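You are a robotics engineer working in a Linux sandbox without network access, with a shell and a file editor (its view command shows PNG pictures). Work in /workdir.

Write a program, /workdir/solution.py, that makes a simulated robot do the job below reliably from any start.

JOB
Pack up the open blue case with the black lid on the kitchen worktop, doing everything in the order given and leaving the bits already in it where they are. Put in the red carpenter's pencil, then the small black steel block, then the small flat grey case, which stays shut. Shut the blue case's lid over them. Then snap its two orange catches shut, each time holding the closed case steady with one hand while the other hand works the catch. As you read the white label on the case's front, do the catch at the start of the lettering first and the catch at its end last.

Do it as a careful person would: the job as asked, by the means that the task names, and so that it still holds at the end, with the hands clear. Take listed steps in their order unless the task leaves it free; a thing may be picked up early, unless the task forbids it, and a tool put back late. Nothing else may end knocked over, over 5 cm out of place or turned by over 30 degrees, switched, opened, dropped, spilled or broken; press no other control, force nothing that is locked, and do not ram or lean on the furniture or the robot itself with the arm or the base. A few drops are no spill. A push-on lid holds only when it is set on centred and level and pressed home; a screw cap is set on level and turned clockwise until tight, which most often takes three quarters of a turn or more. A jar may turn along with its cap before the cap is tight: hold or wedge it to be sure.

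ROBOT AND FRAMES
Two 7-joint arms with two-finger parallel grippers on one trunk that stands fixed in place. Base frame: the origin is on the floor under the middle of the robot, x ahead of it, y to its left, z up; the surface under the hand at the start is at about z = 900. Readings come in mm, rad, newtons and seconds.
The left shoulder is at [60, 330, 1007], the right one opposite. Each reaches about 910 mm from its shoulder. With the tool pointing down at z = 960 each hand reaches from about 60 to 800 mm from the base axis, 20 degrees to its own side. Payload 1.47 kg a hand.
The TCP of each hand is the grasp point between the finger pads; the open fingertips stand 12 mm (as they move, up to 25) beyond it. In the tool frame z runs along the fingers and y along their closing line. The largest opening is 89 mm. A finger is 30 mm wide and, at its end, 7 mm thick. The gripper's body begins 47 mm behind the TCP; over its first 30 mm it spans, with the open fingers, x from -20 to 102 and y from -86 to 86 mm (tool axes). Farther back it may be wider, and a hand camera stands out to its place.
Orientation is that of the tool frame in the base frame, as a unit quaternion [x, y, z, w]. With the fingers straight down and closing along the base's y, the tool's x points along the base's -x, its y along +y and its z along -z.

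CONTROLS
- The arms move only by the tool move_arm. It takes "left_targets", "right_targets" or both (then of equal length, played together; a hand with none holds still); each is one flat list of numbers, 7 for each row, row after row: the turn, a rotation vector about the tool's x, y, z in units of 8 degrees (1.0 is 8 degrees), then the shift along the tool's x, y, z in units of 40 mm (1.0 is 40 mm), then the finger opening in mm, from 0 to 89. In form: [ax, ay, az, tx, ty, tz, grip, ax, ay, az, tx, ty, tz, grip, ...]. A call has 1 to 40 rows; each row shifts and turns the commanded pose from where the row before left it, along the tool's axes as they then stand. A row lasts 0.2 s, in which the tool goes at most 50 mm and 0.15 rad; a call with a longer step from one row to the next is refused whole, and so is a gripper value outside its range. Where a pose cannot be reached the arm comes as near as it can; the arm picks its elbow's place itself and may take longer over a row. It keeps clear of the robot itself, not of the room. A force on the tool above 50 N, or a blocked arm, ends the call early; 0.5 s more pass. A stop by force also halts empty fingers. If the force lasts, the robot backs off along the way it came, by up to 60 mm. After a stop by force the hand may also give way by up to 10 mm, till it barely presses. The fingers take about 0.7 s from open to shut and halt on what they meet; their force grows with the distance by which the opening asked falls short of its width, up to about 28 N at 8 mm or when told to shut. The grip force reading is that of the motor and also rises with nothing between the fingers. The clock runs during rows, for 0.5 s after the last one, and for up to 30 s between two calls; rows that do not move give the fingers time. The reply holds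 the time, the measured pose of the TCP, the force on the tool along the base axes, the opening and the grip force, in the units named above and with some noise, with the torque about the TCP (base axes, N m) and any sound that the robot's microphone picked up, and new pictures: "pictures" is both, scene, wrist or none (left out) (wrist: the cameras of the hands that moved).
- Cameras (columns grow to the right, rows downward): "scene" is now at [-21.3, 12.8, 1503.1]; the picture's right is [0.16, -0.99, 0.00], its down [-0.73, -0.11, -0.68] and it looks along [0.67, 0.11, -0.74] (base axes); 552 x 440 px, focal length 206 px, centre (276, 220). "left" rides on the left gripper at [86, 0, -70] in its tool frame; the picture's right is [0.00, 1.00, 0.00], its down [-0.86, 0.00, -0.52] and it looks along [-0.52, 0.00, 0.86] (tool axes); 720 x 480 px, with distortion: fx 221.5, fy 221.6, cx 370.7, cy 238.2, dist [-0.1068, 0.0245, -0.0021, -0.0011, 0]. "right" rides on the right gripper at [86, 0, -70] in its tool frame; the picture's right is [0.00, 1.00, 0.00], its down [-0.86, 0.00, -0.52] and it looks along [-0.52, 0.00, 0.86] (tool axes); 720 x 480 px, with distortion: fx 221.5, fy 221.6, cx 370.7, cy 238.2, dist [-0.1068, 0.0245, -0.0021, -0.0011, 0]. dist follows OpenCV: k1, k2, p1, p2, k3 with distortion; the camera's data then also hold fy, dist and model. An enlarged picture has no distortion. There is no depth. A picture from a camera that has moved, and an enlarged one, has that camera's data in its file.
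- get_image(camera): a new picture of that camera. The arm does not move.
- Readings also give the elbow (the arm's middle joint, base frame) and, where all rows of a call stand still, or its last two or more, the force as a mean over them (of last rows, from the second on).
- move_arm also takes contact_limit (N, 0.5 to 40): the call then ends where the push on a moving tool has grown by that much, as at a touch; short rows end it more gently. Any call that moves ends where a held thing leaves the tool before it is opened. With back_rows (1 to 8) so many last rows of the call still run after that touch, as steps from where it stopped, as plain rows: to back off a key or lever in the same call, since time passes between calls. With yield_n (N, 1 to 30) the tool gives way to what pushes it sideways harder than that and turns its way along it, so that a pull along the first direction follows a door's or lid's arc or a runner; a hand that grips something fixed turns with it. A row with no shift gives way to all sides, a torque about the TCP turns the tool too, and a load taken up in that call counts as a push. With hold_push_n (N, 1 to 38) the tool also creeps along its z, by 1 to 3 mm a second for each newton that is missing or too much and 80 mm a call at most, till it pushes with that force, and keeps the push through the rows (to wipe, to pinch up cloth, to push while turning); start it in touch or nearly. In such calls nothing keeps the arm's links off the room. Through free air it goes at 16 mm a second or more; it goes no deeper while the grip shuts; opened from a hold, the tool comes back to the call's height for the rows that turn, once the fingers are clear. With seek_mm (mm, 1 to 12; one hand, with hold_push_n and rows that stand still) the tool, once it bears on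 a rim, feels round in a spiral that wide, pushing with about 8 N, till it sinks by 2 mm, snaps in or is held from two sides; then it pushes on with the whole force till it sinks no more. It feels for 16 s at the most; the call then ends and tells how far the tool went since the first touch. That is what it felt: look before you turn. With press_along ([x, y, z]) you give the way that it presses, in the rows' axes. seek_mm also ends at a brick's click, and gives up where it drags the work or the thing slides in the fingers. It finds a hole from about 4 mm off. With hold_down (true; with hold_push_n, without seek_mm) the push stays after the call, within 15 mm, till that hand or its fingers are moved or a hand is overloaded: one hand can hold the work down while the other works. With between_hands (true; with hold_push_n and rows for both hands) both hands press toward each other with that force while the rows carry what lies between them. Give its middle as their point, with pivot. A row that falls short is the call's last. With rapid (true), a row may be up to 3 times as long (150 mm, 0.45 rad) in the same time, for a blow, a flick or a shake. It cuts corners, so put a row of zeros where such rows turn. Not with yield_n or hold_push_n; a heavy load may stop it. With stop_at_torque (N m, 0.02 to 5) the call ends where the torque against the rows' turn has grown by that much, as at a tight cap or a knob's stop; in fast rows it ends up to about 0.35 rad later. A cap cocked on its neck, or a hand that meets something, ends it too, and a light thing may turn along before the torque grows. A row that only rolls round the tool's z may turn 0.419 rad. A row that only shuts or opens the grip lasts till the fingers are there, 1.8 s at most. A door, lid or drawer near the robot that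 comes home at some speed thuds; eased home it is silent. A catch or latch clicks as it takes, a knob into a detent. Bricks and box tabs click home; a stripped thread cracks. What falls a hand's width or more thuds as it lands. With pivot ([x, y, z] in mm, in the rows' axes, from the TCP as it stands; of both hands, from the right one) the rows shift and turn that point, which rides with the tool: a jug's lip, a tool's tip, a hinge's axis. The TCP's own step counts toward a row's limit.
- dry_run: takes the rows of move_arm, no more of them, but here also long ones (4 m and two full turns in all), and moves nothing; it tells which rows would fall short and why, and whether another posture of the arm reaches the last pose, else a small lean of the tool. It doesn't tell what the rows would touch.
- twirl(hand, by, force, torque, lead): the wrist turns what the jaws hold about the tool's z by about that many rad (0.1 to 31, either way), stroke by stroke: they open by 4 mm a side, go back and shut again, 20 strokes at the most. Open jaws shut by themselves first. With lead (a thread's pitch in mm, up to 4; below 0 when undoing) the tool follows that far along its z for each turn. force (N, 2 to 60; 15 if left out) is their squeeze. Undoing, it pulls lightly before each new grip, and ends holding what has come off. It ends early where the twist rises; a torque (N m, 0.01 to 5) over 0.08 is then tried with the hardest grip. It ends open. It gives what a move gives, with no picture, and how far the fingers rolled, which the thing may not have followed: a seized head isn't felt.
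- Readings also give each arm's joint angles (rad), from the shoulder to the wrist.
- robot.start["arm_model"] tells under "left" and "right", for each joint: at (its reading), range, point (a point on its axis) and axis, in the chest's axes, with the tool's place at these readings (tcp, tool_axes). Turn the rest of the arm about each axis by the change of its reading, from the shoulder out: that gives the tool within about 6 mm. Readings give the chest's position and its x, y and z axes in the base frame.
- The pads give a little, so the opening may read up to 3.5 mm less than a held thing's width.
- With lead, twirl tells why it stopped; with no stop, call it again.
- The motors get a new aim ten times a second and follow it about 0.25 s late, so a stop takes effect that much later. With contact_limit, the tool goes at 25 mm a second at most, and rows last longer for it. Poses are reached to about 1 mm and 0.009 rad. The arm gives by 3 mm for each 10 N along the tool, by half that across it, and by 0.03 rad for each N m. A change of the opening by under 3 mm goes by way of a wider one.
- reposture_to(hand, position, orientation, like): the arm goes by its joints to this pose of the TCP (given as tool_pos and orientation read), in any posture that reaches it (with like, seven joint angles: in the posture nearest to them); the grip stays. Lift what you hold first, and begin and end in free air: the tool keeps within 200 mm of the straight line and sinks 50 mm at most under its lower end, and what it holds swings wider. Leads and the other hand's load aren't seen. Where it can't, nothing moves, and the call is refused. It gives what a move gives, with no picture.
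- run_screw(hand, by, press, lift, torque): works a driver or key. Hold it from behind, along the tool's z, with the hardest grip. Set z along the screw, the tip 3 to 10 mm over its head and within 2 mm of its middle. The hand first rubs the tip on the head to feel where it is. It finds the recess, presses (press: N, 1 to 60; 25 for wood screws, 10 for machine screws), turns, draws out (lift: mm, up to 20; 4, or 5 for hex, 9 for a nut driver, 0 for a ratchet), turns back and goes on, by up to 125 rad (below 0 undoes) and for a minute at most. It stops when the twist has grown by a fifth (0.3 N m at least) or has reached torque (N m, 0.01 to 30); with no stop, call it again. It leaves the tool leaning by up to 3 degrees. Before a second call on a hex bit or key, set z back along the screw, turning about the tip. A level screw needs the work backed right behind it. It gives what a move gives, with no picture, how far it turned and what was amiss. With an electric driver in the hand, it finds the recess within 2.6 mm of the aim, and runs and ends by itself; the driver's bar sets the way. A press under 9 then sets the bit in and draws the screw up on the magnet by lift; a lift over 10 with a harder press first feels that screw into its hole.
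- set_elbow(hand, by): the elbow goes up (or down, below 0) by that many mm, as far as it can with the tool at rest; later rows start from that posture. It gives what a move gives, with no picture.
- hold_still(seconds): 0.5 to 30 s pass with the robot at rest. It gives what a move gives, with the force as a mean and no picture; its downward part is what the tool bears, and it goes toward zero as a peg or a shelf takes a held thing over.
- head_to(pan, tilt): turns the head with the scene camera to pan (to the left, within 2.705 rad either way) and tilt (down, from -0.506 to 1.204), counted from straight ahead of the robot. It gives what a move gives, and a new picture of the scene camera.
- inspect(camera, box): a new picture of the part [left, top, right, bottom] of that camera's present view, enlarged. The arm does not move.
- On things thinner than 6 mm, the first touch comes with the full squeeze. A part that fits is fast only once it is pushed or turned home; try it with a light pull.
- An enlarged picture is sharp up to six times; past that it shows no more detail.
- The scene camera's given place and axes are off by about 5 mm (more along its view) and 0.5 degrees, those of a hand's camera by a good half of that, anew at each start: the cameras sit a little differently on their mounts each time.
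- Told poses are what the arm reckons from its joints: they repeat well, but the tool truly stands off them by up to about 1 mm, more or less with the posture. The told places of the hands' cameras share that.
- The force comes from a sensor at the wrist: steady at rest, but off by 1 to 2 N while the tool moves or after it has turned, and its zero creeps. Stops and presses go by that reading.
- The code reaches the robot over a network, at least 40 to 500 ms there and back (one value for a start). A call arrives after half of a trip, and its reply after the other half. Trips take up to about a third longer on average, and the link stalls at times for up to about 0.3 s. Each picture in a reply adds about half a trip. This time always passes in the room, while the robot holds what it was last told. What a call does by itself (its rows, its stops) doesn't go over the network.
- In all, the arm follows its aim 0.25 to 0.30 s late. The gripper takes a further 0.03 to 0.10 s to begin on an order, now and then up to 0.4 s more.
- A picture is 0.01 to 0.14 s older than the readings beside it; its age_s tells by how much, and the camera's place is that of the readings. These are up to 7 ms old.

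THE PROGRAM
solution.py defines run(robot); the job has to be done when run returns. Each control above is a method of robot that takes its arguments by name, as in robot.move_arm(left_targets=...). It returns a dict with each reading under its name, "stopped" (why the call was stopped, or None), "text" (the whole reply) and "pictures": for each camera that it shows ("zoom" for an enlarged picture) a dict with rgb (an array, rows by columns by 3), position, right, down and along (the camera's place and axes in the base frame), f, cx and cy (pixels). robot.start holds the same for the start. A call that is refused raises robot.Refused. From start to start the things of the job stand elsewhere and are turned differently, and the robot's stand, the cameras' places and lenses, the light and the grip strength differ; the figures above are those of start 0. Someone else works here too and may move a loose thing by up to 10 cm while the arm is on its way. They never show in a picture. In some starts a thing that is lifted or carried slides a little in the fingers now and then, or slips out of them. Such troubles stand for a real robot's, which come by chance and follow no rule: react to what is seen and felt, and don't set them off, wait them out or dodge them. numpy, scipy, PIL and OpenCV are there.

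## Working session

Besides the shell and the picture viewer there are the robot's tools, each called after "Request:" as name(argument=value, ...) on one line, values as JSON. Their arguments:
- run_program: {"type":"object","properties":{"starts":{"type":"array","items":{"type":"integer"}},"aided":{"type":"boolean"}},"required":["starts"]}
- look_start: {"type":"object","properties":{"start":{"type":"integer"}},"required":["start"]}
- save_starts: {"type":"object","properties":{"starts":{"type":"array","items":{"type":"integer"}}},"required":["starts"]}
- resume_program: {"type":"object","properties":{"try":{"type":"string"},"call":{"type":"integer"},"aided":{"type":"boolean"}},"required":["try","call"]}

Start 0 reads:
time_s: 0.0
left_tool_pos: [268.1, 175.2, 1315.5]
left_orientation: [0.0, 1.0, 0.001, -0.001]
left_contact_force: [0.0, 0.0, 0.0]
left_torque: [0.0, 0.0, 0.0]
left_finger_gap: 88.8
left_gripper_force: 0.1
left_joint angles: [0.939, -0.356, -0.171, 1.297, -0.073, 2.196, -2.405]
left_elbow: [36.0, 378.0, 1300.1]
right_tool_pos: [310.9, -77.1, 1316.1]
right_orientation: [0.0, 1.0, 0.0, 0.0]
right_contact_force: [0.0, 0.0, 0.0]
right_torque: [0.0, 0.0, 0.0]
right_finger_gap: 88.8
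right_gripper_force: 0.0
right_joint angles: [0.686, -0.023, 0.099, 0.976, 0.003, 2.189, -2.354]
right_elbow: [91.8, -296.8, 1301.2]
chest position: [0.2, 0.0, 1007.1]
chest axes: [[1.0, -0.0002, 0.0], [0.0002, 1.0, 0.0], [0.0, 0.0, 1.0]]
head pan, tilt: [0.157, 0.827]
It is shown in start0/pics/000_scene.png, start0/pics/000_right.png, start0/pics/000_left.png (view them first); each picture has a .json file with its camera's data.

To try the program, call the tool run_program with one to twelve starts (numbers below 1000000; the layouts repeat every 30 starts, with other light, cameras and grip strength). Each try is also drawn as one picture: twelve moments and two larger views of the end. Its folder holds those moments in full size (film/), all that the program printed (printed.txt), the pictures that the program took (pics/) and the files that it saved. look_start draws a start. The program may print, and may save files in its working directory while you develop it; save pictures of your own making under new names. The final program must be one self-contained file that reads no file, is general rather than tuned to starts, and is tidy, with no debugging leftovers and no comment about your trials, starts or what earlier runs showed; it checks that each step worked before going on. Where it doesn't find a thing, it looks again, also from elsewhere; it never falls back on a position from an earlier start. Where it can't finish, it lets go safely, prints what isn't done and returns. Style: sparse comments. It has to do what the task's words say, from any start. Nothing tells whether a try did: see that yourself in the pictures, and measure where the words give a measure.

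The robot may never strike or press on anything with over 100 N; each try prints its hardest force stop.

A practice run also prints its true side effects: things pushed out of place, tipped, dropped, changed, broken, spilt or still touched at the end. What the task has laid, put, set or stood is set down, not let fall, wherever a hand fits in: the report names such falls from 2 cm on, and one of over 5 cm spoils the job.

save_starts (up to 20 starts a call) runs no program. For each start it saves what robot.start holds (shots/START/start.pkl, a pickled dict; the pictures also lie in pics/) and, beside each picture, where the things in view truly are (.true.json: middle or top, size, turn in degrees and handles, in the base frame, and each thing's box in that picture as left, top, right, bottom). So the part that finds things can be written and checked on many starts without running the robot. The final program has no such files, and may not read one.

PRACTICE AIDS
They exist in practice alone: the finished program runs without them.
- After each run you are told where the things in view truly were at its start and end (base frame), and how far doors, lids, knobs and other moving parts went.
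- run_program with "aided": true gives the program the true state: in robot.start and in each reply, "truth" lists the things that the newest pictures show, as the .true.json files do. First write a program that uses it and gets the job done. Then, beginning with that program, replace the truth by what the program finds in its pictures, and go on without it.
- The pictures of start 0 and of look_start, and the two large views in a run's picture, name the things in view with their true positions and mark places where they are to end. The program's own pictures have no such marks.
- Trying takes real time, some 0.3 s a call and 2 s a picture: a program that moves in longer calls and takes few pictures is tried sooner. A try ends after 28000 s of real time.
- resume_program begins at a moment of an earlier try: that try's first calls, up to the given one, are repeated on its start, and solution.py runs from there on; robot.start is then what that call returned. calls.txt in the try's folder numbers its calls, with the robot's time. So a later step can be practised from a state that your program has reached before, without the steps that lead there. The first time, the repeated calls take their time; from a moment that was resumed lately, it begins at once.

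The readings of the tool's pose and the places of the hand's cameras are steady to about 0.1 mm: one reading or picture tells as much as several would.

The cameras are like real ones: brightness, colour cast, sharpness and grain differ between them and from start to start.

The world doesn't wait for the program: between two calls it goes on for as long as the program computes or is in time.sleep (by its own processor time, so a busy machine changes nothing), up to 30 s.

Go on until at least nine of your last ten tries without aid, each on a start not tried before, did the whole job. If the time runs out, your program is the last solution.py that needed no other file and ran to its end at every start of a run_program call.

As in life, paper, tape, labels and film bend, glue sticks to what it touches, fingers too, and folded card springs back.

```bash
cd /workdir; ls -laR . | head -50; cat start0/pics/*.json; nproc; free -g; python3 -c "import cv2, scipy, numpy; print(cv2.__version__, scipy.__version__, numpy.__version__)"; pip list 2>/dev/null
```

```text
.:
total 16
drwxr-xr-x  4 agent agent 4096 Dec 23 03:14 .
drwxr-xr-x 22 root  root  4096 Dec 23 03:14 ..
drwxr-xr-x  2 agent agent 4096 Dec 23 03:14 pics
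drwxr-xr-x  3 agent agent 4096 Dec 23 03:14 start0

./pics:
total 8
drwxr-xr-x 2 agent agent 4096 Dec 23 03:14 .
drwxr-xr-x 4 agent agent 4096 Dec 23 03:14 ..

./start0:
total 12
drwxr-xr-x 3 agent agent 4096 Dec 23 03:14 .
drwxr-xr-x 4 agent agent 4096 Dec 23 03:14 ..
drwxr-xr-x 2 agent agent 4096 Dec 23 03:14 pics

./start0/pics:
total 1108
drwxr-xr-x 2 agent agent   4096 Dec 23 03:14 .
drwxr-xr-x 3 agent agent   4096 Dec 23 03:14 ..
-rw-r--r-- 1 agent agent    271 Jan  1  1970 000_left.json
-rw-r--r-- 1 agent agent 382075 Jan  1  1970 000_left.png
-rw-r--r-- 1 agent agent    273 Jan  1  1970 000_right.json
-rw-r--r-- 1 agent agent 407717 Jan  1  1970 000_right.png
-rw-r--r-- 1 agent agent    193 Jan  1  1970 000_scene.json
-rw-r--r-- 1 agent agent 316167 Jan  1  1970 000_scene.png
{"position": [181.3, 174.4, 1385.8], "right": [-0.0016, 1.0, 0.001], "down": [0.8563, 0.0009, 0.5165], "along": [0.5165, 0.0018, -0.8563], "f": 221.5, "cx": 370.7, "cy": 238.2, "fy": 221.6, "dist": [-0.1068, 0.0245, -0.0021, -0.0011, 0], "model": "radial", "age_s": 0.05}{"position": [224.8, -77.4, 1385.2], "right": [-0.0012, 1.0, -0.0003], "down": [0.8555, 0.0013, 0.5179], "along": [0.5179, 0.0004, -0.8555], "f": 221.5, "cx": 370.7, "cy": 238.2, "fy": 221.6, "dist": [-0.1068, 0.0245, -0.0021, -0.0011, 0], "model": "radial", "age_s": 0.05}{"position": [-21.3, 12.8, 1503.1], "right": [0.156, -0.9878, 0.0], "down": [-0.7268, -0.1148, -0.6772], "along": [0.6689, 0.1056, -0.7358], "f": 206.4, "cx": 276.0, "cy": 220.0, "age_s": 0.04}2
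               total        used        free      shared  buff/cache   available
Mem:               3           0           3           0           0           3
Swap:              0           0           0
4.12.0 1.16.1 2.3.5
```

View /workdir/start0/pics/000_scene.png

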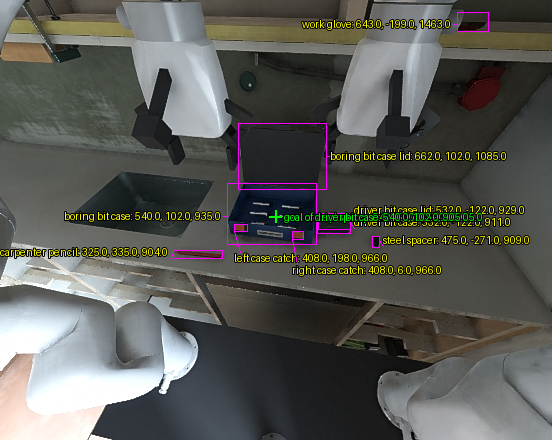

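View /workdir/start0/pics/000_right.png

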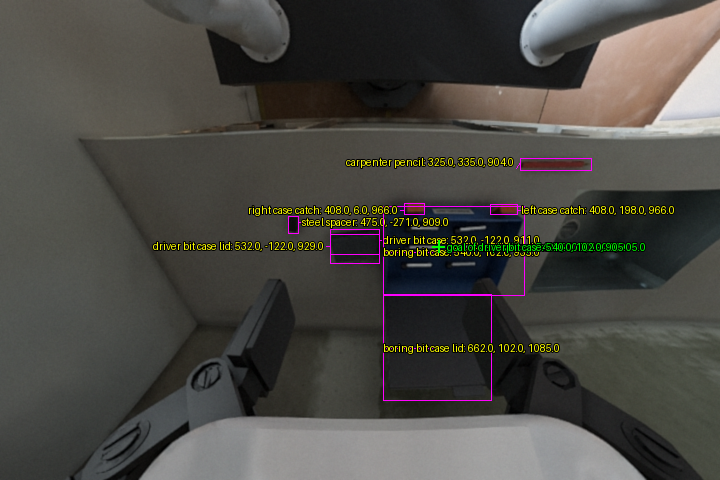

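View /workdir/start0/pics/000_left.png

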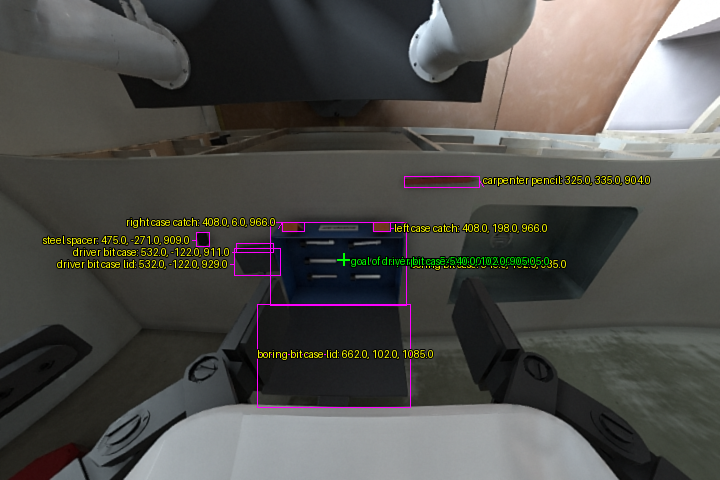

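Request:
save_starts(starts=[0,1,2,3,4,5,6,7,8,9,10,11,12,13,14,15,16,17,18,19])

```text
shots/0: start.pkl, pics/000_scene.true.json, pics/000_right.true.json, pics/000_left.true.json
shots/1: start.pkl, pics/000_scene.true.json, pics/000_right.true.json, pics/000_left.true.json
shots/2: start.pkl, pics/000_scene.true.json, pics/000_right.true.json, pics/000_left.true.json
shots/3: start.pkl, pics/000_scene.true.json, pics/000_right.true.json, pics/000_left.true.json
shots/4: start.pkl, pics/000_scene.true.json, pics/000_right.true.json, pics/000_left.true.json
shots/5: start.pkl, pics/000_scene.true.json, pics/000_right.true.json, pics/000_left.true.json
shots/6: start.pkl, pics/000_scene.true.json, pics/000_right.true.json, pics/000_left.true.json
shots/7: start.pkl, pics/000_scene.true.json, pics/000_right.true.json, pics/000_left.true.json
shots/8: start.pkl, pics/000_scene.true.json, pics/000_right.true.json, pics/000_left.true.json
shots/9: start.pkl, pics/000_scene.true.json, pics/000_right.true.json, pics/000_left.true.json
shots/10: start.pkl, pics/000_scene.true.json, pics/000_right.true.json, pics/000_left.true.json
shots/11: start.pkl, pics/000_scene.true.json, pics/000_right.true.json, pics/000_left.true.json
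shots/12: start.pkl, pics/000_scene.true.json, pics/000_right.true.json, pics/000_left.true.json
shots/13: start.pkl, pics/000_scene.true.json, pics/000_right.true.json, pics/000_left.true.json
shots/14: start.pkl, pics/000_scene.true.json, pics/000_right.true.json, pics/000_left.true.json
shots/15: start.pkl, pics/000_scene.true.json, pics/000_right.true.json, pics/000_left.true.json
shots/16: start.pkl, pics/000_scene.true.json, pics/000_right.true.json, pics/000_left.true.json
shots/17: start.pkl, pics/000_scene.true.json, pics/000_right.true.json, pics/000_left.true.json
shots/18: start.pkl, pics/000_scene.true.json, pics/000_right.true.json, pics/000_left.true.json
shots/19: start.pkl, pics/000_scene.true.json, pics/000_right.true.json, pics/000_left.true.json
```

Request:
look_start(start=1)

```text
time_s: 0.0
left_tool_pos: [306.8, 92.7, 1315.8]
left_orientation: [0.0, 1.0, 0.0, 0.0]
left_contact_force: [0.0, 0.0, 0.0]
left_torque: [0.0, 0.0, 0.0]
left_finger_gap: 88.7
left_gripper_force: 0.0
left_joint angles: [0.637, -0.079, 0.113, 1.04, 0.01, 2.18, -2.386]
left_elbow: [80.2, 307.9, 1303.0]
right_tool_pos: [289.4, -138.0, 1315.7]
right_orientation: [0.0, 1.0, 0.0, 0.0]
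right_contact_force: [0.0, 0.0, 0.0]
right_torque: [0.0, 0.0, 0.0]
right_finger_gap: 88.7
right_gripper_force: 0.0
right_joint angles: [0.731, -0.227, -0.024, 1.194, -0.007, 2.175, -2.438]
right_elbow: [49.9, -340.9, 1303.9]
chest position: [-0.0, -0.1, 1007.0]
chest axes: [[1.0, -0.0002, 0.0], [0.0002, 1.0, 0.0], [0.0, 0.0, 1.0]]
head pan, tilt: [0.028, 0.853]
pictures: runs/002_start1/pics/000_scene.png, runs/002_start1/pics/000_right.png, runs/002_start1/pics/000_left.png
```

```bash
cd /workdir; python3 -m json.tool shots/0/pics/000_scene.true.json | tr -d ' \n'; echo; python3 -c "
import pickle
s=pickle.load(open('shots/0/start.pkl','rb'))
for k,v in s.items():
    if k=='pictures':
        for c,p in v.items(): print(c,{a:(b if a!='rgb' else b.shape) for a,b in p.items()})
    else: print(k,repr(v))
"
```

```text
{"time_s":0.0,"things":[{"name":"carpenterpencil","centre":[325.0,335.0,904.0],"size":[170.0,13.0,8.0],"yaw":93.0,"tilt":0,"foot_top_z":[900.0,908.0],"box":[173,250,222,258]},{"name":"boringbitcase","top":[540.0,102.0,905.0],"size":[270.0,190.0],"yaw":-90.0},{"name":"steelspacer","centre":[475.0,-271.0,909.0],"size":[35.0,20.0,18.0],"yaw":170.0,"tilt":0,"foot_top_z":[900.0,918.0],"box":[372,236,379,247]},{"name":"driverbitcase","centre":[532.0,-122.0,911.0],"size":[110.0,70.0,23.0],"yaw":97.0,"tilt":0,"foot_top_z":[900.0,923.0],"box":[317,217,350,233]},{"name":"boringbitcaselid","centre":[662.0,102.0,1085.0],"handles":[[673.0,102.0,1205.0]],"moves":"turns","axis":[0.0,1.0,0.0],"pivot":[650.0,102.0,974.0],"now":95.0,"shut_open":[0.0,105.0],"box":[238,123,326,189]},{"name":"boringbitcase","centre":[540.0,102.0,935.0],"size":[300.0,220.0,70.0],"yaw":-90.0,"tilt":0,"foot_top_z":[900.0,970.0],"box":[227,183,316,244]},{"name":"leftcasecatch","centre":[408.0,198.0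,966.0],"handles":[[398.0,198.0,972.0]],"moves":"turns","axis":[0.0,-1.0,0.0],"pivot":[425.0,198.0,948.0],"now":45.0,"shut_open":[0.0,80.0],"box":[234,224,247,231]},{"name":"rightcasecatch","centre":[408.0,6.0,966.0],"handles":[[398.0,6.0,972.0]],"moves":"turns","axis":[0.0,-1.0,0.0],"pivot":[425.0,6.0,948.0],"now":45.0,"shut_open":[0.0,80.0],"box":[292,231,303,239]},{"name":"workglove","centre":[643.0,-199.0,1463.0],"corners":[[672.0,-299.0,1461.0],[683.0,-111.0,1457.0],[603.0,-117.0,1468.0],[609.0,-302.0,1457.0]],"top_z":1480.0,"box":[457,12,488,31]},{"name":"driverbitcaselid","centre":[532.0,-122.0,929.0],"handles":[[560.0,-83.0,930.0]],"moves":"turns","axis":[0.13,-0.99,0.0],"pivot":[497.0,-127.0,926.0],"now":-0.0,"shut_open":[0.0,105.0],"box":[318,213,350,229]}]}
stopped None
text 'time_s: 0.0\nleft_tool_pos: [268.1, 175.2, 1315.5]\nleft_orientation: [0.0, 1.0, 0.001, -0.001]\nleft_contact_force: [0.0, 0.0, 0.0]\nleft_torque: [0.0, 0.0, 0.0]\nleft_finger_gap: 88.8\nleft_gripper_force: 0.1\nleft_joint angles: [0.939, -0.356, -0.171, 1.297, -0.073, 2.196, -2.405]\nleft_elbow: [36.0, 378.0, 1300.1]\nright_tool_pos: [310.9, -77.1, 1316.1]\nright_orientation: [0.0, 1.0, 0.0, 0.0]\nright_contact_force: [0.0, 0.0, 0.0]\nright_torque: [0.0, 0.0, 0.0]\nright_finger_gap: 88.8\nright_gripper_force: 0.0\nright_joint angles: [0.686, -0.023, 0.099, 0.976, 0.003, 2.189, -2.354]\nright_elbow: [91.8, -296.8, 1301.2]\nchest position: [0.2, 0.0, 1007.1]\nchest axes: [[1.0, -0.0002, 0.0], [0.0002, 1.0, 0.0], [0.0, 0.0, 1.0]]\nhead pan, tilt: [0.157, 0.827]'
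time_s 0.0
left_tool_pos [268.1, 175.2, 1315.5]
left_orientation [0.0, 1.0, 0.001, -0.001]
left_contact_force [0.0, 0.0, 0.0]
left_torque [0.0, 0.0, 0.0]
left_finger_gap 88.8
left_gripper_force 0.1
left_joint angles [0.939, -0.356, -0.171, 1.297, -0.073, 2.196, -2.405]
left_elbow [36.0, 378.0, 1300.1]
right_tool_pos [310.9, -77.1, 1316.1]
right_orientation [0.0, 1.0, 0.0, 0.0]
right_contact_force [0.0, 0.0, 0.0]
right_torque [0.0, 0.0, 0.0]
right_finger_gap 88.8
right_gripper_force 0.0
right_joint angles [0.686, -0.023, 0.099, 0.976, 0.003, 2.189, -2.354]
right_elbow [91.8, -296.8, 1301.2]
chest position [0.2, 0.0, 1007.1]
chest axes [[1.0, -0.0002, 0.0], [0.0002, 1.0, 0.0], [0.0, 0.0, 1.0]]
head pan, tilt [0.157, 0.827]
scene {'position': array([ -21.3,   12.8, 1503.1]), 'right': array([ 0.156 , -0.9878,  0.    ]), 'down': array([-0.7268, -0.1148, -0.6772]), 'along': array([ 0.6689,  0.1056, -0.7358]), 'f': 206.4, 'cx': 276.0, 'cy': 220.0, 'age_s': 0.04, 'rgb': (440, 552, 3)}
right {'position': array([ 224.8,  -77.4, 1385.2]), 'right': array([-1.2e-03,  1.0e+00, -3.0e-04]), 'down': array([0.8555, 0.0013, 0.5179]), 'along': array([ 5.179e-01,  4.000e-04, -8.555e-01]), 'f': 221.5, 'cx': 370.7, 'cy': 238.2, 'fy': 221.6, 'dist': array([-0.1068,  0.0245, -0.0021, -0.0011,  0.    ]), 'model': 'radial', 'age_s': 0.05, 'rgb': (480, 720, 3)}
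left {'position': array([ 181.3,  174.4, 1385.8]), 'right': array([-0.0016,  1.    ,  0.001 ]), 'down': array([0.8563, 0.0009, 0.5165]), 'along': array([ 0.5165,  0.0018, -0.8563]), 'f': 221.5, 'cx': 370.7, 'cy': 238.2, 'fy': 221.6, 'dist': array([-0.1068,  0.0245, -0.0021, -0.0011,  0.    ]), 'model': 'radial', 'age_s': 0.05, 'rgb': (480, 720, 3)}
arm_model {'left': {'at': [0.93916, -0.35517, -0.17069, 1.29678, -0.07348, 2.19597, -2.40454], 'range': [[-3.05433, 3.05433], [-2.02458, 2.05949], [-3.05433, 3.05433], [-0.05236, 3.15905], [-3.05433, 3.05433], [-1.65806, 3.10669], [-3.05433, 3.05433]], 'point': [[60.0, 330.0, 0.0], [60.0, 330.0, 0.0], [-0.2, 412.2, 274.7], [35.7, 378.4, 292.7], [212.1, 226.1, 555.4], [212.1, 226.1, 555.4], [268.3, 175.2, 458.2]], 'axis': [[0.0, 0.0, -1.0], [0.8071, 0.5904, 0.0], [0.2053, -0.2807, -0.9376], [0.7014, 0.7104, -0.0591], [-0.6015, 0.5454, -0.5837], [0.6714, 0.7411, 0.0005], [0.001, -0.0016, 1.0]], 'slides': [False, False, False, False, False, False, False], 'tcp': [268.1, 175.4, 308.4], 'tool_axes': [[-1.0, -0.0009, 0.001], [-0.0009, 1.0, 0.0016], [-0.001, 0.0016, -1.0]]}, 'right': {'at': [0.68626, -0.02234, 0.09983, 0.97529, 0.00262, 2.18812, -2.3541], 'range': [[-3.05433, 3.05433], [-2.02458, 2.05949], [-3.05433, 3.05433], [-0.05236, 3.15905], [-3.05433, 3.05433], [-1.65806, 3.10669], [-3.05433, 3.05433]], 'point': [[60.0, -330.0, 0.0], [60.0, -330.0, 0.0], [54.9, -334.1, 292.9], [92.0, -297.0, 294.1], [257.2, -130.8, 555.7], [257.2, -130.8, 555.7], [310.8, -76.9, 458.7]], 'axis': [[0.0, 0.0, 1.0], [-0.6336, 0.7737, 0.0], [-0.0173, -0.0142, 0.9998], [-0.7075, 0.7067, -0.0022], [0.5751, 0.5777, 0.5792], [-0.7086, 0.7056, 0.0], [0.0004, 0.0004, -1.0]], 'slides': [False, False, False, False, False, False, False], 'tcp': [310.9, -76.9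, 308.9], 'tool_axes': [[-1.0, -0.0001, -0.0004], [-0.0001, 1.0, 0.0004], [0.0004, 0.0004, -1.0]]}}
```

Request:
save_starts(starts=[20,21,22,23,24,25,26,27,28,29])

```text
shots/20: start.pkl, pics/000_scene.true.json, pics/000_right.true.json, pics/000_left.true.json
shots/21: start.pkl, pics/000_scene.true.json, pics/000_right.true.json, pics/000_left.true.json
shots/22: start.pkl, pics/000_scene.true.json, pics/000_right.true.json, pics/000_left.true.json
shots/23: start.pkl, pics/000_scene.true.json, pics/000_right.true.json, pics/000_left.true.json
shots/24: start.pkl, pics/000_scene.true.json, pics/000_right.true.json, pics/000_left.true.json
shots/25: start.pkl, pics/000_scene.true.json, pics/000_right.true.json, pics/000_left.true.json
shots/26: start.pkl, pics/000_scene.true.json, pics/000_right.true.json, pics/000_left.true.json
shots/27: start.pkl, pics/000_scene.true.json, pics/000_right.true.json, pics/000_left.true.json
shots/28: start.pkl, pics/000_scene.true.json, pics/000_right.true.json, pics/000_left.true.json
shots/29: start.pkl, pics/000_scene.true.json, pics/000_right.true.json, pics/000_left.true.json
```

```bash
cd /workdir; mkdir -p dev; cat > dev/truth.py <<'E'
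import json,glob
def truth(s):
    T={}
    for f in sorted(glob.glob(f'/workdir/shots/{s}/pics/*.true.json')):
        for t in json.load(open(f))['things']:
            n=t['name']+(' top' if 'top' in t else '')
            T[n]=t
    return T
if __name__=='__main__':
  import pickle
  for s in range(30):
    T=truth(s)
    st=pickle.load(open(f'/workdir/shots/{s}/start.pkl','rb'))
    print('==',s, st['left_tool_pos'], st['right_tool_pos'], st['chest position'], st['head pan, tilt'])
    for n,t in sorted(T.items()):
        print('   ',n,{k:v for k,v in t.items() if k in('centre','top','size','yaw','now','pivot')})
E
python3 dev/truth.py | sed 's/\.0//g' | head -120
```

```text
== 0 [268.1, 175.2, 1315.5] [310.9, -77.1, 1316.1] [0.2, 0, 1007.1] [0.157, 0.827]
    boring bit case {'centre': [540, 102, 935], 'size': [300, 220, 70], 'yaw': -90}
    boring bit case lid {'centre': [662, 102, 1085], 'pivot': [650, 102, 974], 'now': 95}
    boring bit case top {'top': [540, 102, 905], 'size': [270, 190], 'yaw': -90}
    carpenter pencil {'centre': [325, 335, 904], 'size': [170, 13, 8], 'yaw': 93}
    driver bit case {'centre': [532, -122, 911], 'size': [110, 70, 23], 'yaw': 97}
    driver bit case lid {'centre': [532, -122, 929], 'pivot': [497, -127, 926], 'now': -0}
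    left case catch {'centre': [408, 198, 966], 'pivot': [425, 198, 948], 'now': 45}
    right case catch {'centre': [408, 6, 966], 'pivot': [425, 6, 948], 'now': 45}
    steel spacer {'centre': [475, -271, 909], 'size': [35, 20, 18], 'yaw': 170}
    work glove {'centre': [643, -199, 1463]}
== 1 [306.8, 92.7, 1315.8] [289.4, -138, 1315.7] [-0, -0.1, 1007] [028, 0.853]
    boring bit {'centre': [451, -53, 916], 'size': [82, 22, 22], 'yaw': -95}
    boring bit case {'centre': [455, 7, 935], 'size': [300, 220, 70], 'yaw': -93}
    boring bit case lid {'centre': [577, 0, 1085], 'pivot': [565, 0, 974], 'now': 95}
    boring bit case top {'top': [455, 7, 905], 'size': [270, 190], 'yaw': -93}
    carpenter pencil {'centre': [616, 377, 904], 'size': [170, 13, 8], 'yaw': -13}
    driver bit case {'centre': [480, -220, 911], 'size': [110, 70, 23], 'yaw': -90}
    driver bit case catch {'centre': [443, -220, 928], 'pivot': [442, -220, 910], 'now': -0}
    driver bit case lid {'centre': [480, -220, 929], 'pivot': [515, -220, 926], 'now': -0}
    left case catch {'centre': [329, 111, 966], 'pivot': [346, 110, 948], 'now': 45}
    right case catch {'centre': [318, -81, 966], 'pivot': [334, -82, 948], 'now': 45}
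    screw clamp {'centre': [599, 338, 1471], 'size': [22, 82, 196], 'yaw': -90}
    steel spacer {'centre': [446, -367, 909], 'size': [35, 20, 18], 'yaw': 22}
== 2 [273.7, 166.6, 1315.8] [308.5, -89.1, 1315.5] [0.1, -0.2, 1007.1] [026, 0.756]
    boring bit case {'centre': [603, 62, 935], 'size': [300, 220, 70], 'yaw': -91}
    boring bit case lid {'centre': [725, 59, 1085], 'pivot': [713, 60, 974], 'now': 95}
    boring bit case top {'top': [603, 62, 905], 'size': [270, 190], 'yaw': -91}
    carpenter pencil {'centre': [417, 170, 904], 'size': [170, 13, 8], 'yaw': -68}
    driver bit case {'centre': [600, -183, 911], 'size': [110, 70, 23], 'yaw': -90}
    left case catch {'centre': [473, 161, 966], 'pivot': [490, 161, 948], 'now': 45}
    right case catch {'centre': [469, -31, 966], 'pivot': [486, -31, 948], 'now': 45}
    screw clamp {'centre': [649, 338, 1471], 'size': [22, 82, 196], 'yaw': -90}
    steel spacer {'centre': [355, -100, 909], 'size': [35, 20, 18], 'yaw': -57}
== 3 [284.4, 147.5, 1315.7] [306.4, -93.5, 1315.8] [0.1, -0.1, 1007] [-061, 0.679]
    boring bit case {'centre': [658, 50, 935], 'size': [300, 220, 70], 'yaw': -90}
    boring bit case lid {'centre': [780, 50, 1085], 'pivot': [768, 50, 974], 'now': 95}
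    boring bit case top {'top': [658, 50, 905], 'size': [270, 190], 'yaw': -90}
    carpenter pencil {'centre': [458, 313, 904], 'size': [170, 13, 8], 'yaw': -42}
    driver bit case {'centre': [623, -231, 911], 'size': [110, 70, 23], 'yaw': 75}
    left case catch {'centre': [526, 146, 966], 'pivot': [543, 146, 948], 'now': 45}
    right case catch {'centre': [526, -46, 966], 'pivot': [543, -46, 948], 'now': 45}
    steel spacer {'centre': [455, -405, 909], 'size': [35, 20, 18], 'yaw': 46}
    work glove {'centre': [693, -199, 1463]}
== 4 [318.2, 37.8, 1315.7] [248.7, -202.8, 1315.6] [-0.1, -0.1, 1007] [-0.124, 0.579]
    boring bit {'centre': [485, -37, 916], 'size': [82, 22, 22], 'yaw': -86}
    boring bit case {'centre': [540, -96, 935], 'size': [300, 220, 70], 'yaw': -90}
    boring bit case lid {'centre': [662, -96, 1085], 'pivot': [650, -96, 974], 'now': 95}
    boring bit case top {'top': [540, -96, 905], 'size': [270, 190], 'yaw': -90}
    carpenter pencil {'centre': [684, 214, 904], 'size': [170, 13, 8], 'yaw': -13}
    driver bit case {'centre': [503, -374, 911], 'size': [110, 70, 23], 'yaw': 94}
    left case catch {'centre': [408, 0, 966], 'pivot': [425, 0, 948], 'now': 45}
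    right case catch {'centre': [408, -192, 966], 'pivot': [425, -192, 948], 'now': 45}
    screw clamp {'centre': [599, 338, 1471], 'size': [22, 82, 196], 'yaw': -90}
    steel spacer {'centre': [431, -479, 909], 'size': [35, 20, 18], 'yaw': -162}
    work glove {'centre': [643, -199, 1463]}
== 5 [291.7, 132.9, 1315.8] [284.6, -147.5, 1315.8] [-0, 0.1, 1007.1] [098, 0.789]
    boring bit {'centre': [472, 59, 916], 'size': [82, 22, 22], 'yaw': -88}
    boring bit case {'centre': [472, 0, 935], 'size': [300, 220, 70], 'yaw': -90}
    boring bit case lid {'centre': [594, 0, 1085], 'pivot': [582, 0, 974], 'now': 95}
    boring bit case top {'top': [472, 0, 905], 'size': [270, 190], 'yaw': -90}
    carpenter pencil {'centre': [403, 272, 904], 'size': [170, 13, 8], 'yaw': 164}
    driver bit case {'centre': [482, -270, 911], 'size': [110, 70, 23], 'yaw': -90}
    driver bit case catch {'centre': [445, -270, 928], 'pivot': [444, -270, 910], 'now': -0}
    left case catch {'centre': [340, 96, 966], 'pivot': [357, 96, 948], 'now': 45}
    right case catch {'centre': [340, -96, 966], 'pivot': [357, -96, 948], 'now': 45}
    steel spacer {'centre': [444, -371, 909], 'size': [35, 20, 18], 'yaw': -19}
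    work glove {'centre': [693, -249, 1463]}
== 6 [309.2, 84.5, 1315.2] [265.3, -179.6, 1315.7] [0, -0.1, 1007] [014, 0.691]
    boring bit case {'centre': [536, -91, 935], 'size': [300, 220, 70], 'yaw': -90}
    boring bit case lid {'centre': [658, -90, 1085], 'pivot': [646, -90, 974], 'now': 95}
    boring bit case top {'top': [536, -91, 905], 'size': [270, 190], 'yaw': -90}
    carpenter pencil {'centre': [458, 292, 904], 'size': [170, 13, 8], 'yaw': -115}
    clamp arm {'centre': [591, 338, 1499], 'now': 0}
    clamp pad {'centre': [629, 338, 1455], 'now': 0.1}
    driver bit case {'centre': [550, -374, 911], 'size': [110, 70, 23], 'yaw': -90}
    left case catch {'centre': [403, 4, 966], 'pivot': [420, 4, 948], 'now': 45}
    right case catch {'centre': [405, -188, 966], 'pivot': [422, -188, 948], 'now': 45}
    screw clamp {'centre': [599, 338, 1471], 'size': [22, 82, 196], 'yaw': -90}
    steel spacer {'centre': [319, -182, 909], 'size': [35, 20, 18], 'yaw': -156}
    work glove {'centre': [643, -199, 1463]}
== 7 [288, 139.5, 1315.9] [299.5, -113.8, 1315.9] [0, 0.1, 1007] [042, 0.702]
    boring bit {'centre': [435, -11, 916], 'size': [82, 22, 22], 'yaw': -92}
    boring bit case {'centre': [491, 50, 935], 'size': [300, 220, 70], 'yaw': -90}
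    boring bit case lid {'centre': [613, 50, 1085], 'pivot': [601, 50, 974], 'now': 95}
    boring bit case top {'top': [491, 50, 905], 'size': [270, 190], 'yaw': -90}
    carpenter pencil {'centre': [570, 364, 904], 'size': [170, 13, 8], 'yaw': -28}
    driver bit case {'centre': [499, -328, 911], 'size': [110, 70, 23], 'yaw': -77}
    left case catch {'centre': [359, 146, 966], 'pivot': [376, 146, 948], 'now': 45}
    right case catch {'centre': [359, -46, 966], 'pivot': [376, -46, 948], 'now': 45}
    steel spacer {'centre': [435, -152, 909], 'size': [35, 20, 18], 'yaw': -1}
== 8 [316.8, 47.6, 1315.7] [248.3, -203.1, 1315.7] [0, -0.1, 1006.9] [-035, 0.782]
    boring bit {'centre': [461, -45, 916], 'size': [82, 22, 22], 'yaw': -89}
    boring bit case {'centre': [512, -107, 935], 'size': [300, 220, 70], 'yaw': -93}
    boring bit case lid {'centre': [634, -114, 1085], 'pivot': [622, -114, 974], 'now': 95}
    boring bit case top {'top': [512, -107, 905], 'size': [270, 190], 'yaw': -93}
    carpenter pencil {'centre': [586, 331, 904], 'size': [170, 13, 8], 'yaw': 49}
    clamp pad {'centre': [629, 338, 1455], 'now': 0.1}
    driver bit case {'centre': [532, -375, 911], 'size': [110, 70, 23], 'yaw': -102}
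    left case catch {'centre': [386, -3, 966], 'pivot': [403, -4, 948], 'now': 45}
    right case catch {'centre': [375, -195, 966], 'pivot': [391, -196, 948], 'now': 45}
    screw clamp {'centre': [599, 338, 1471], 'size': [22, 82, 196], 'yaw': -90}
    steel spacer {'centre': [361, -257, 909], 'size': [35, 20, 18], 'yaw': -66}
    work glove {'centre': [643, -199, 1463]}
== 9 [298.4, 116.6, 1315.7] [287.3, -143, 1315.1] [0.1, -0.1, 1006.9] [017, 0.492]
    boring bit case {'centre': [693, -27, 935], 'size': [300, 220, 70], 'yaw': -84}
    boring bit case lid {'centre': [815, -14, 1085], 'pivot': [802, -15, 974], 'now': 95}
    boring bit case top {'top': [693, -27, 905], 'size': [270, 190], 'yaw': -84}
    carpenter pencil {'centre': [577, 269, 904], 'size': [170, 13, 8], 'yaw': 14}
    driver bit case {'centre': [654, -332, 911], 'size': [110, 70, 23], 'yaw': 113}
    left case catch {'centre': [552, 54, 966], 'pivot': [568, 56, 948], 'now': 45}
    right case catch {'centre': [572, -137, 966], 'pivot': [589, -135, 948], 'now': 45}
    steel spacer {'centre': [509, -350, 909], 'size': [35, 20, 18], 'yaw': 118}
== 10 [319.5, 23.7, 1315.4] [258.2, -190.1, 1316] [0.1, 0.1, 1007.1] [-0.222, 0.684]
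    boring bit case {'centre': [640, -135, 935], 'size': [300, 220, 70], 'yaw': -90}
    boring bit case lid {'centre': [762, -135, 1085], 'pivot': [750, -135, 974], 'now': 95}
    boring bit case top {'top': [640, -135, 905], 'size': [270, 190], 'yaw': -90}
    carpenter pencil {'centre': [707, 164, 904], 'size': [170, 13, 8], 'yaw': 152}
    driver bit case {'centre': [629, -416, 911], 'size': [110, 70, 23], 'yaw': -106}
    left case catch {'centre': [508, -39, 966], 'pivot': [525, -39, 948], 'now': 45}
```

```bash
cd /workdir; python3 -c "
from PIL import Image
for k in range(3):
    W=Image.new('RGB',(552*4,440*3))
    for i in range(12):
        s=k*12+i
        if s<30: W.paste(Image.open(f'shots/{s}/pics/000_scene.png'),(552*(i%4),440*(i//4)))
    W.save(f'dev/sc{k}.png')
"
```

```text
(no output)
```

View /workdir/dev/sc0.png

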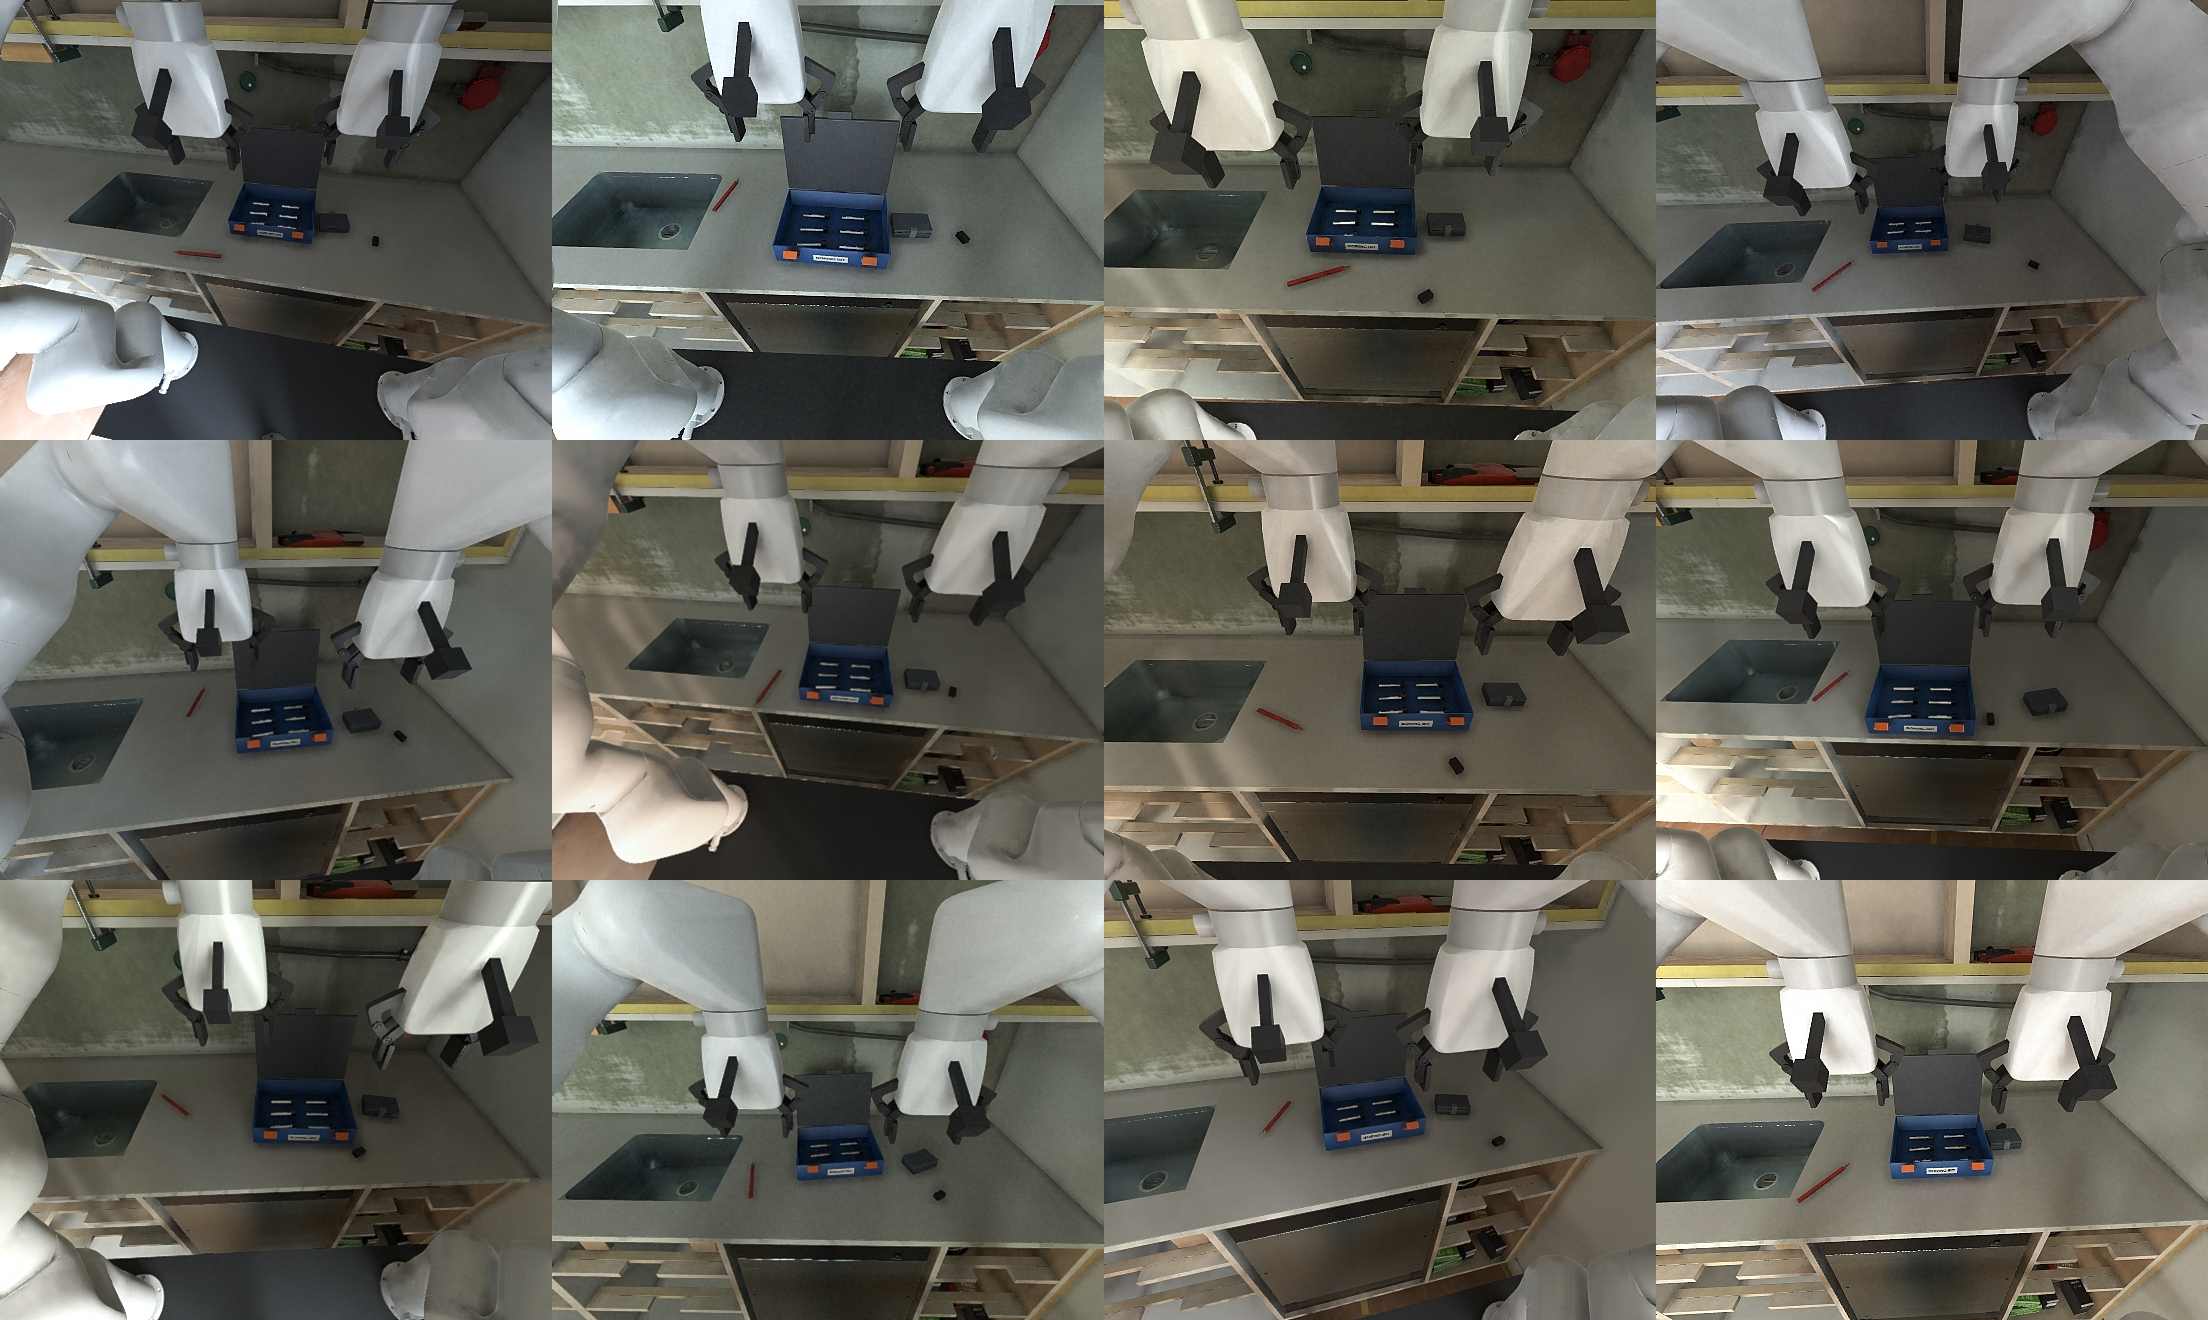

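```bash
cd /workdir; cat > dev/tab.py <<'E'
from truth import truth
names=set()
for s in range(30):
    T=truth(s); names|=set(T)
    f=lambda n:("%4d %4d %4d"%(T[n]['centre'][0],T[n]['centre'][1],T[n].get('yaw',0)) if n in T else ' '*14)
    print("%2d"%s,'case',f('boring bit case'),'| pen',f('carpenter pencil'),'| blk',f('steel spacer'),'| grey',f('driver bit case'),'|',T['boring bit case lid']['now'],T['left case catch']['now'],T['right case catch']['now'],'glove',f('work glove')[:9],'clamp',f('screw clamp')[:9], T['boring bit case']['foot_top_z'][0])
print(names)
E
cd dev; python3 tab.py
```

```text
 0 case  540  102  -90 | pen  325  335   93 | blk  475 -271  170 | grey  532 -122   97 | 95.0 45.0 45.0 glove  643 -199 clamp           900.0
 1 case  455    7  -93 | pen  616  377  -13 | blk  446 -367   22 | grey  480 -220  -90 | 95.0 45.0 45.0 glove           clamp  599  338 900.0
 2 case  603   62  -91 | pen  417  170  -68 | blk  355 -100  -57 | grey  600 -183  -90 | 95.0 45.0 45.0 glove           clamp  649  338 900.0
 3 case  658   50  -90 | pen  458  313  -42 | blk  455 -405   46 | grey  623 -231   75 | 95.0 45.0 45.0 glove  693 -199 clamp           900.0
 4 case  540  -96  -90 | pen  684  214  -13 | blk  431 -479 -162 | grey  503 -374   94 | 95.0 45.0 45.0 glove  643 -199 clamp  599  338 900.0
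 5 case  472    0  -90 | pen  403  272  164 | blk  444 -371  -19 | grey  482 -270  -90 | 95.0 45.0 45.0 glove  693 -249 clamp           900.0
 6 case  536  -91  -90 | pen  458  292 -115 | blk  319 -182 -156 | grey  550 -374  -90 | 95.0 45.0 45.0 glove  643 -199 clamp  599  338 900.0
 7 case  491   50  -90 | pen  570  364  -28 | blk  435 -152   -1 | grey  499 -328  -77 | 95.0 45.0 45.0 glove           clamp           900.0
 8 case  512 -107  -93 | pen  586  331   49 | blk  361 -257  -66 | grey  532 -375 -102 | 95.0 45.0 45.0 glove  643 -199 clamp  599  338 900.0
 9 case  693  -27  -84 | pen  577  269   14 | blk  509 -350  118 | grey  654 -332  113 | 95.0 45.0 45.0 glove           clamp           900.0
10 case  640 -135  -90 | pen  707  164  152 | blk  450 -485  105 | grey  629 -416 -106 | 95.0 45.0 45.0 glove           clamp           900.0
11 case  590  -57  -90 | pen  481  286  -41 | blk  692 -296  122 | grey  619 -279  -86 | 95.0 45.0 45.0 glove           clamp           900.0
12 case  498   50  -90 | pen  536  337  148 | blk  472 -287 -121 | grey  481 -179   61 | 95.0 45.0 45.0 glove           clamp           900.0
13 case  454   50  -90 | pen  597  342   -2 | blk  563 -256   54 | grey  423 -296   73 | 95.0 45.0 45.0 glove  643 -199 clamp  599  338 900.0
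14 case  540   12  -90 | pen  662  259 -176 | blk  470 -204  -32 | grey  563 -325  -80 | 95.0 45.0 45.0 glove  643 -199 clamp  599  338 900.0
15 case  407    0  -90 | pen  565  170 -106 | blk  495 -222   38 | grey  385 -292   67 | 95.0 45.0 45.0 glove  643 -249 clamp  599  288 900.0
16 case  656  100  -90 | pen  654  289    7 | blk  503  -83  -28 | grey  652 -231  111 | 95.0 45.0 45.0 glove  643 -149 clamp           900.0
17 case  509    0  -90 | pen  640  231  -41 | blk  379 -449 -156 | grey  472 -300   95 | 95.0 45.0 45.0 glove           clamp  649  288 900.0
18 case  540  -74  -90 | pen  615  307 -166 | blk  398 -388   42 | grey  567 -330  -97 | 95.0 45.0 45.0 glove           clamp  599  338 900.0
19 case  620   50  -90 | pen  631  340   30 | blk  608 -369  -54 | grey  623 -198  107 | 95.0 45.0 45.0 glove  693 -199 clamp  649  338 900.0
20 case  465   50  -90 | pen  610  344  105 | blk  382 -279  -98 | grey  487 -220  -64 | 95.0 45.0 45.0 glove  643 -199 clamp  599  338 900.0
21 case  480  122  -88 | pen  488  395  102 | blk  485 -278   65 | grey  496 -149  -87 | 95.0 45.0 45.0 glove           clamp           900.0
22 case  640  158  -90 | pen  411  339   52 | blk  405  -48  -35 | grey  636 -204  -59 | 95.0 45.0 45.0 glove           clamp           900.0
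23 case  440  100  -90 | pen  454  407  112 | blk  548 -105  131 | grey  449 -199 -113 | 95.0 45.0 45.0 glove  693 -149 clamp  649  388 900.0
24 case  606  100  -90 | pen  394  380   -3 | blk  506 -304  112 | grey  611 -214  -92 | 95.0 45.0 45.0 glove  643 -149 clamp  599  388 900.0
25 case  478   50  -90 | pen  470  364 -154 | blk  579 -243   17 | grey  465 -235  105 | 95.0 45.0 45.0 glove           clamp           900.0
26 case  563  -25  -91 | pen  600  422  151 | blk  441 -246  108 | grey  542 -283   72 | 95.0 45.0 45.0 glove  643 -148 clamp  599  388 900.0
27 case  537   13  -83 | pen  310  275 -130 | blk  342 -403   -6 | grey  496 -297  110 | 95.0 45.0 45.0 glove           clamp  599  288 900.0
28 case  640 -144  -90 | pen  795   75 -179 | blk  549 -505 -166 | grey  640 -523 -122 | 95.0 45.0 45.0 glove           clamp           900.0
29 case  642   50  -90 | pen  440  122   75 | blk  545 -343 -105 | grey  640 -220 -119 | 95.0 45.0 45.0 glove  693 -199 clamp           900.0
{'boring bit case top', 'driver bit case lid', 'work glove', 'driver bit case catch', 'left case catch', 'right case catch', 'clamp pad', 'clamp arm', 'screw clamp', 'carpenter pencil', 'boring bit', 'steel spacer', 'driver bit case', 'boring bit case', 'boring bit case lid'}
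```

```bash
cd /workdir; cat > dev/base.py <<'E'
import pickle
import numpy as np
import cv2
from scipy.spatial.transform import Rotation as Rot


def unit(v):
    v = np.asarray(v, float)
    return v / np.linalg.norm(v)


def rz(a):
    return Rot.from_euler("z", a).as_matrix()


def ry(a):
    return Rot.from_euler("y", a).as_matrix()


def rx(a):
    return Rot.from_euler("x", a).as_matrix()


DOWN = np.diag([-1.0, 1.0, -1.0])
D = np.pi / 180


class Bot:
    def __init__(self, robot):
        self.r = robot
        self.s = robot.start
        self.grip = {h: min(89, round(self.s[h + "_finger_gap"])) for h in ("left", "right")}
        self.n = 0

    def pose(self, h):
        return np.array(self.s[h + "_tool_pos"], float), Rot.from_quat(self.s[h + "_orientation"]).as_matrix()

    def rows(self, h, way, step=45, turn=0.14, grip=None):
        p, R = self.pose(h)
        if grip is not None:
            self.grip[h] = grip
        out = []
        for q, Q in way:
            q = np.array(q, float)
            w = Rot.from_matrix(R.T @ Q).as_rotvec()
            n = max(1, int(np.ceil(max(np.linalg.norm(q - p) / step, np.linalg.norm(w) / turn))))
            d = (q - p) / n
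            for i in range(n):
                out.append(list(w / n / (8 * D)) + list(R.T @ d / 40) + [self.grip[h]])
                R = R @ Rot.from_rotvec(w / n).as_matrix()
            p = q
        return out

    def go(self, h, *way, step=45, turn=0.14, grip=None, **kw):
        rows = self.rows(h, way, step, turn, grip)
        while rows:
            self.s = self.r.move_arm(**{h + "_targets": [float(x) for r in rows[:40] for x in r]}, **kw)
            rows = rows[40:]
            if self.s["stopped"]:
                print("STOPPED", self.s["stopped"])
                break
        print(h, "t", self.s["time_s"], "at", self.s[h + "_tool_pos"], "want", np.round(way[-1][0], 1), "F", self.s[h + "_contact_force"], "gap", self.s[h + "_finger_gap"], "q", self.s[h + "_joint angles"], "el", self.s[h + "_elbow"])
        return self.s

    def keep(self, rep, name):
        pickle.dump(rep, open(name + ".pkl", "wb"))
        return rep


def project(c, P):
    d = np.atleast_2d(np.asarray(P, float)) - c["position"]
    z = d @ c["along"]
    x, y = d @ c["right"] / z, d @ c["down"] / z
    if c.get("dist") is not None:
        k1, k2, p1, p2, k3 = c["dist"]
        r = x * x + y * y
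        g = 1 + k1 * r + k2 * r * r + k3 * r ** 3
        x, y = x * g + 2 * p1 * x * y + p2 * (r + 2 * x * x), y * g + p1 * (r + 2 * y * y) + 2 * p2 * x * y
    return np.stack([c["cx"] + c["f"] * x, c["cy"] + c.get("fy", c["f"]) * y], -1)


def zoom(b, cam, c, P, half, name):
    u, v = project(c, P)[0]
    H, W = c["rgb"].shape[:2]
    box = [int(max(0, u - half)), int(max(0, v - half * 0.75)), int(min(W, u + half)), int(min(H, v + half * .75))]
    rep = b.r.inspect(camera=cam, box=box)
    z = rep["pictures"]["zoom"]
    print(name, box, {k: (v if k != "rgb" else v.shape) for k, v in z.items()})
    return b.keep(rep, name)
E
cat > dev/e1.py <<'E'

def run(robot):
    b = Bot(robot)
    c = robot.start["pictures"]["scene"]
    zoom(b, "scene", c, [540, 102, 1000], 80, "a")
    zoom(b, "scene", c, [540, -160, 910], 40, "a2")
    b.go("left", ([440, 102, 1080], DOWN), pictures="both")
    print(b.s["text"])
    b.keep(b.s, "b")
    c = b.s["pictures"]["left"]
    zoom(b, "left", c, [540, 102, 905], 200, "c")
    zoom(b, "left", c, [415, 198, 960], 60, "d")
    b.go("left", ([500, 102, 1080], ry(25 * D) @ DOWN), pictures="both")
    b.keep(b.s, "e")
    c = b.s["pictures"]["left"]
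    zoom(b, "left", c, [540, 102, 905], 200, "f")
    b.go("left", ([400, 330, 1100], DOWN))
    b.go("left", ([400, 320, 1000], rz(-90 * D) @ DOWN), pictures="both")
    b.keep(b.s, "g")
    c = b.s["pictures"]["left"]
    zoom(b, "left", c, [415, 198, 960], 60, "h")
    b.go("right", ([480, -200, 1020], DOWN), pictures="both")
    b.keep(b.s, "i")
    c = b.s["pictures"]["right"]
    zoom(b, "right", c, [532, -122, 915], 90, "j")
    zoom(b, "right", c, [475, -271, 909], 60, "k")
    for t in b.s["truth"]:
        print(t)
E
cat dev/base.py dev/e1.py > solution.py
```

```text
(no output)
```

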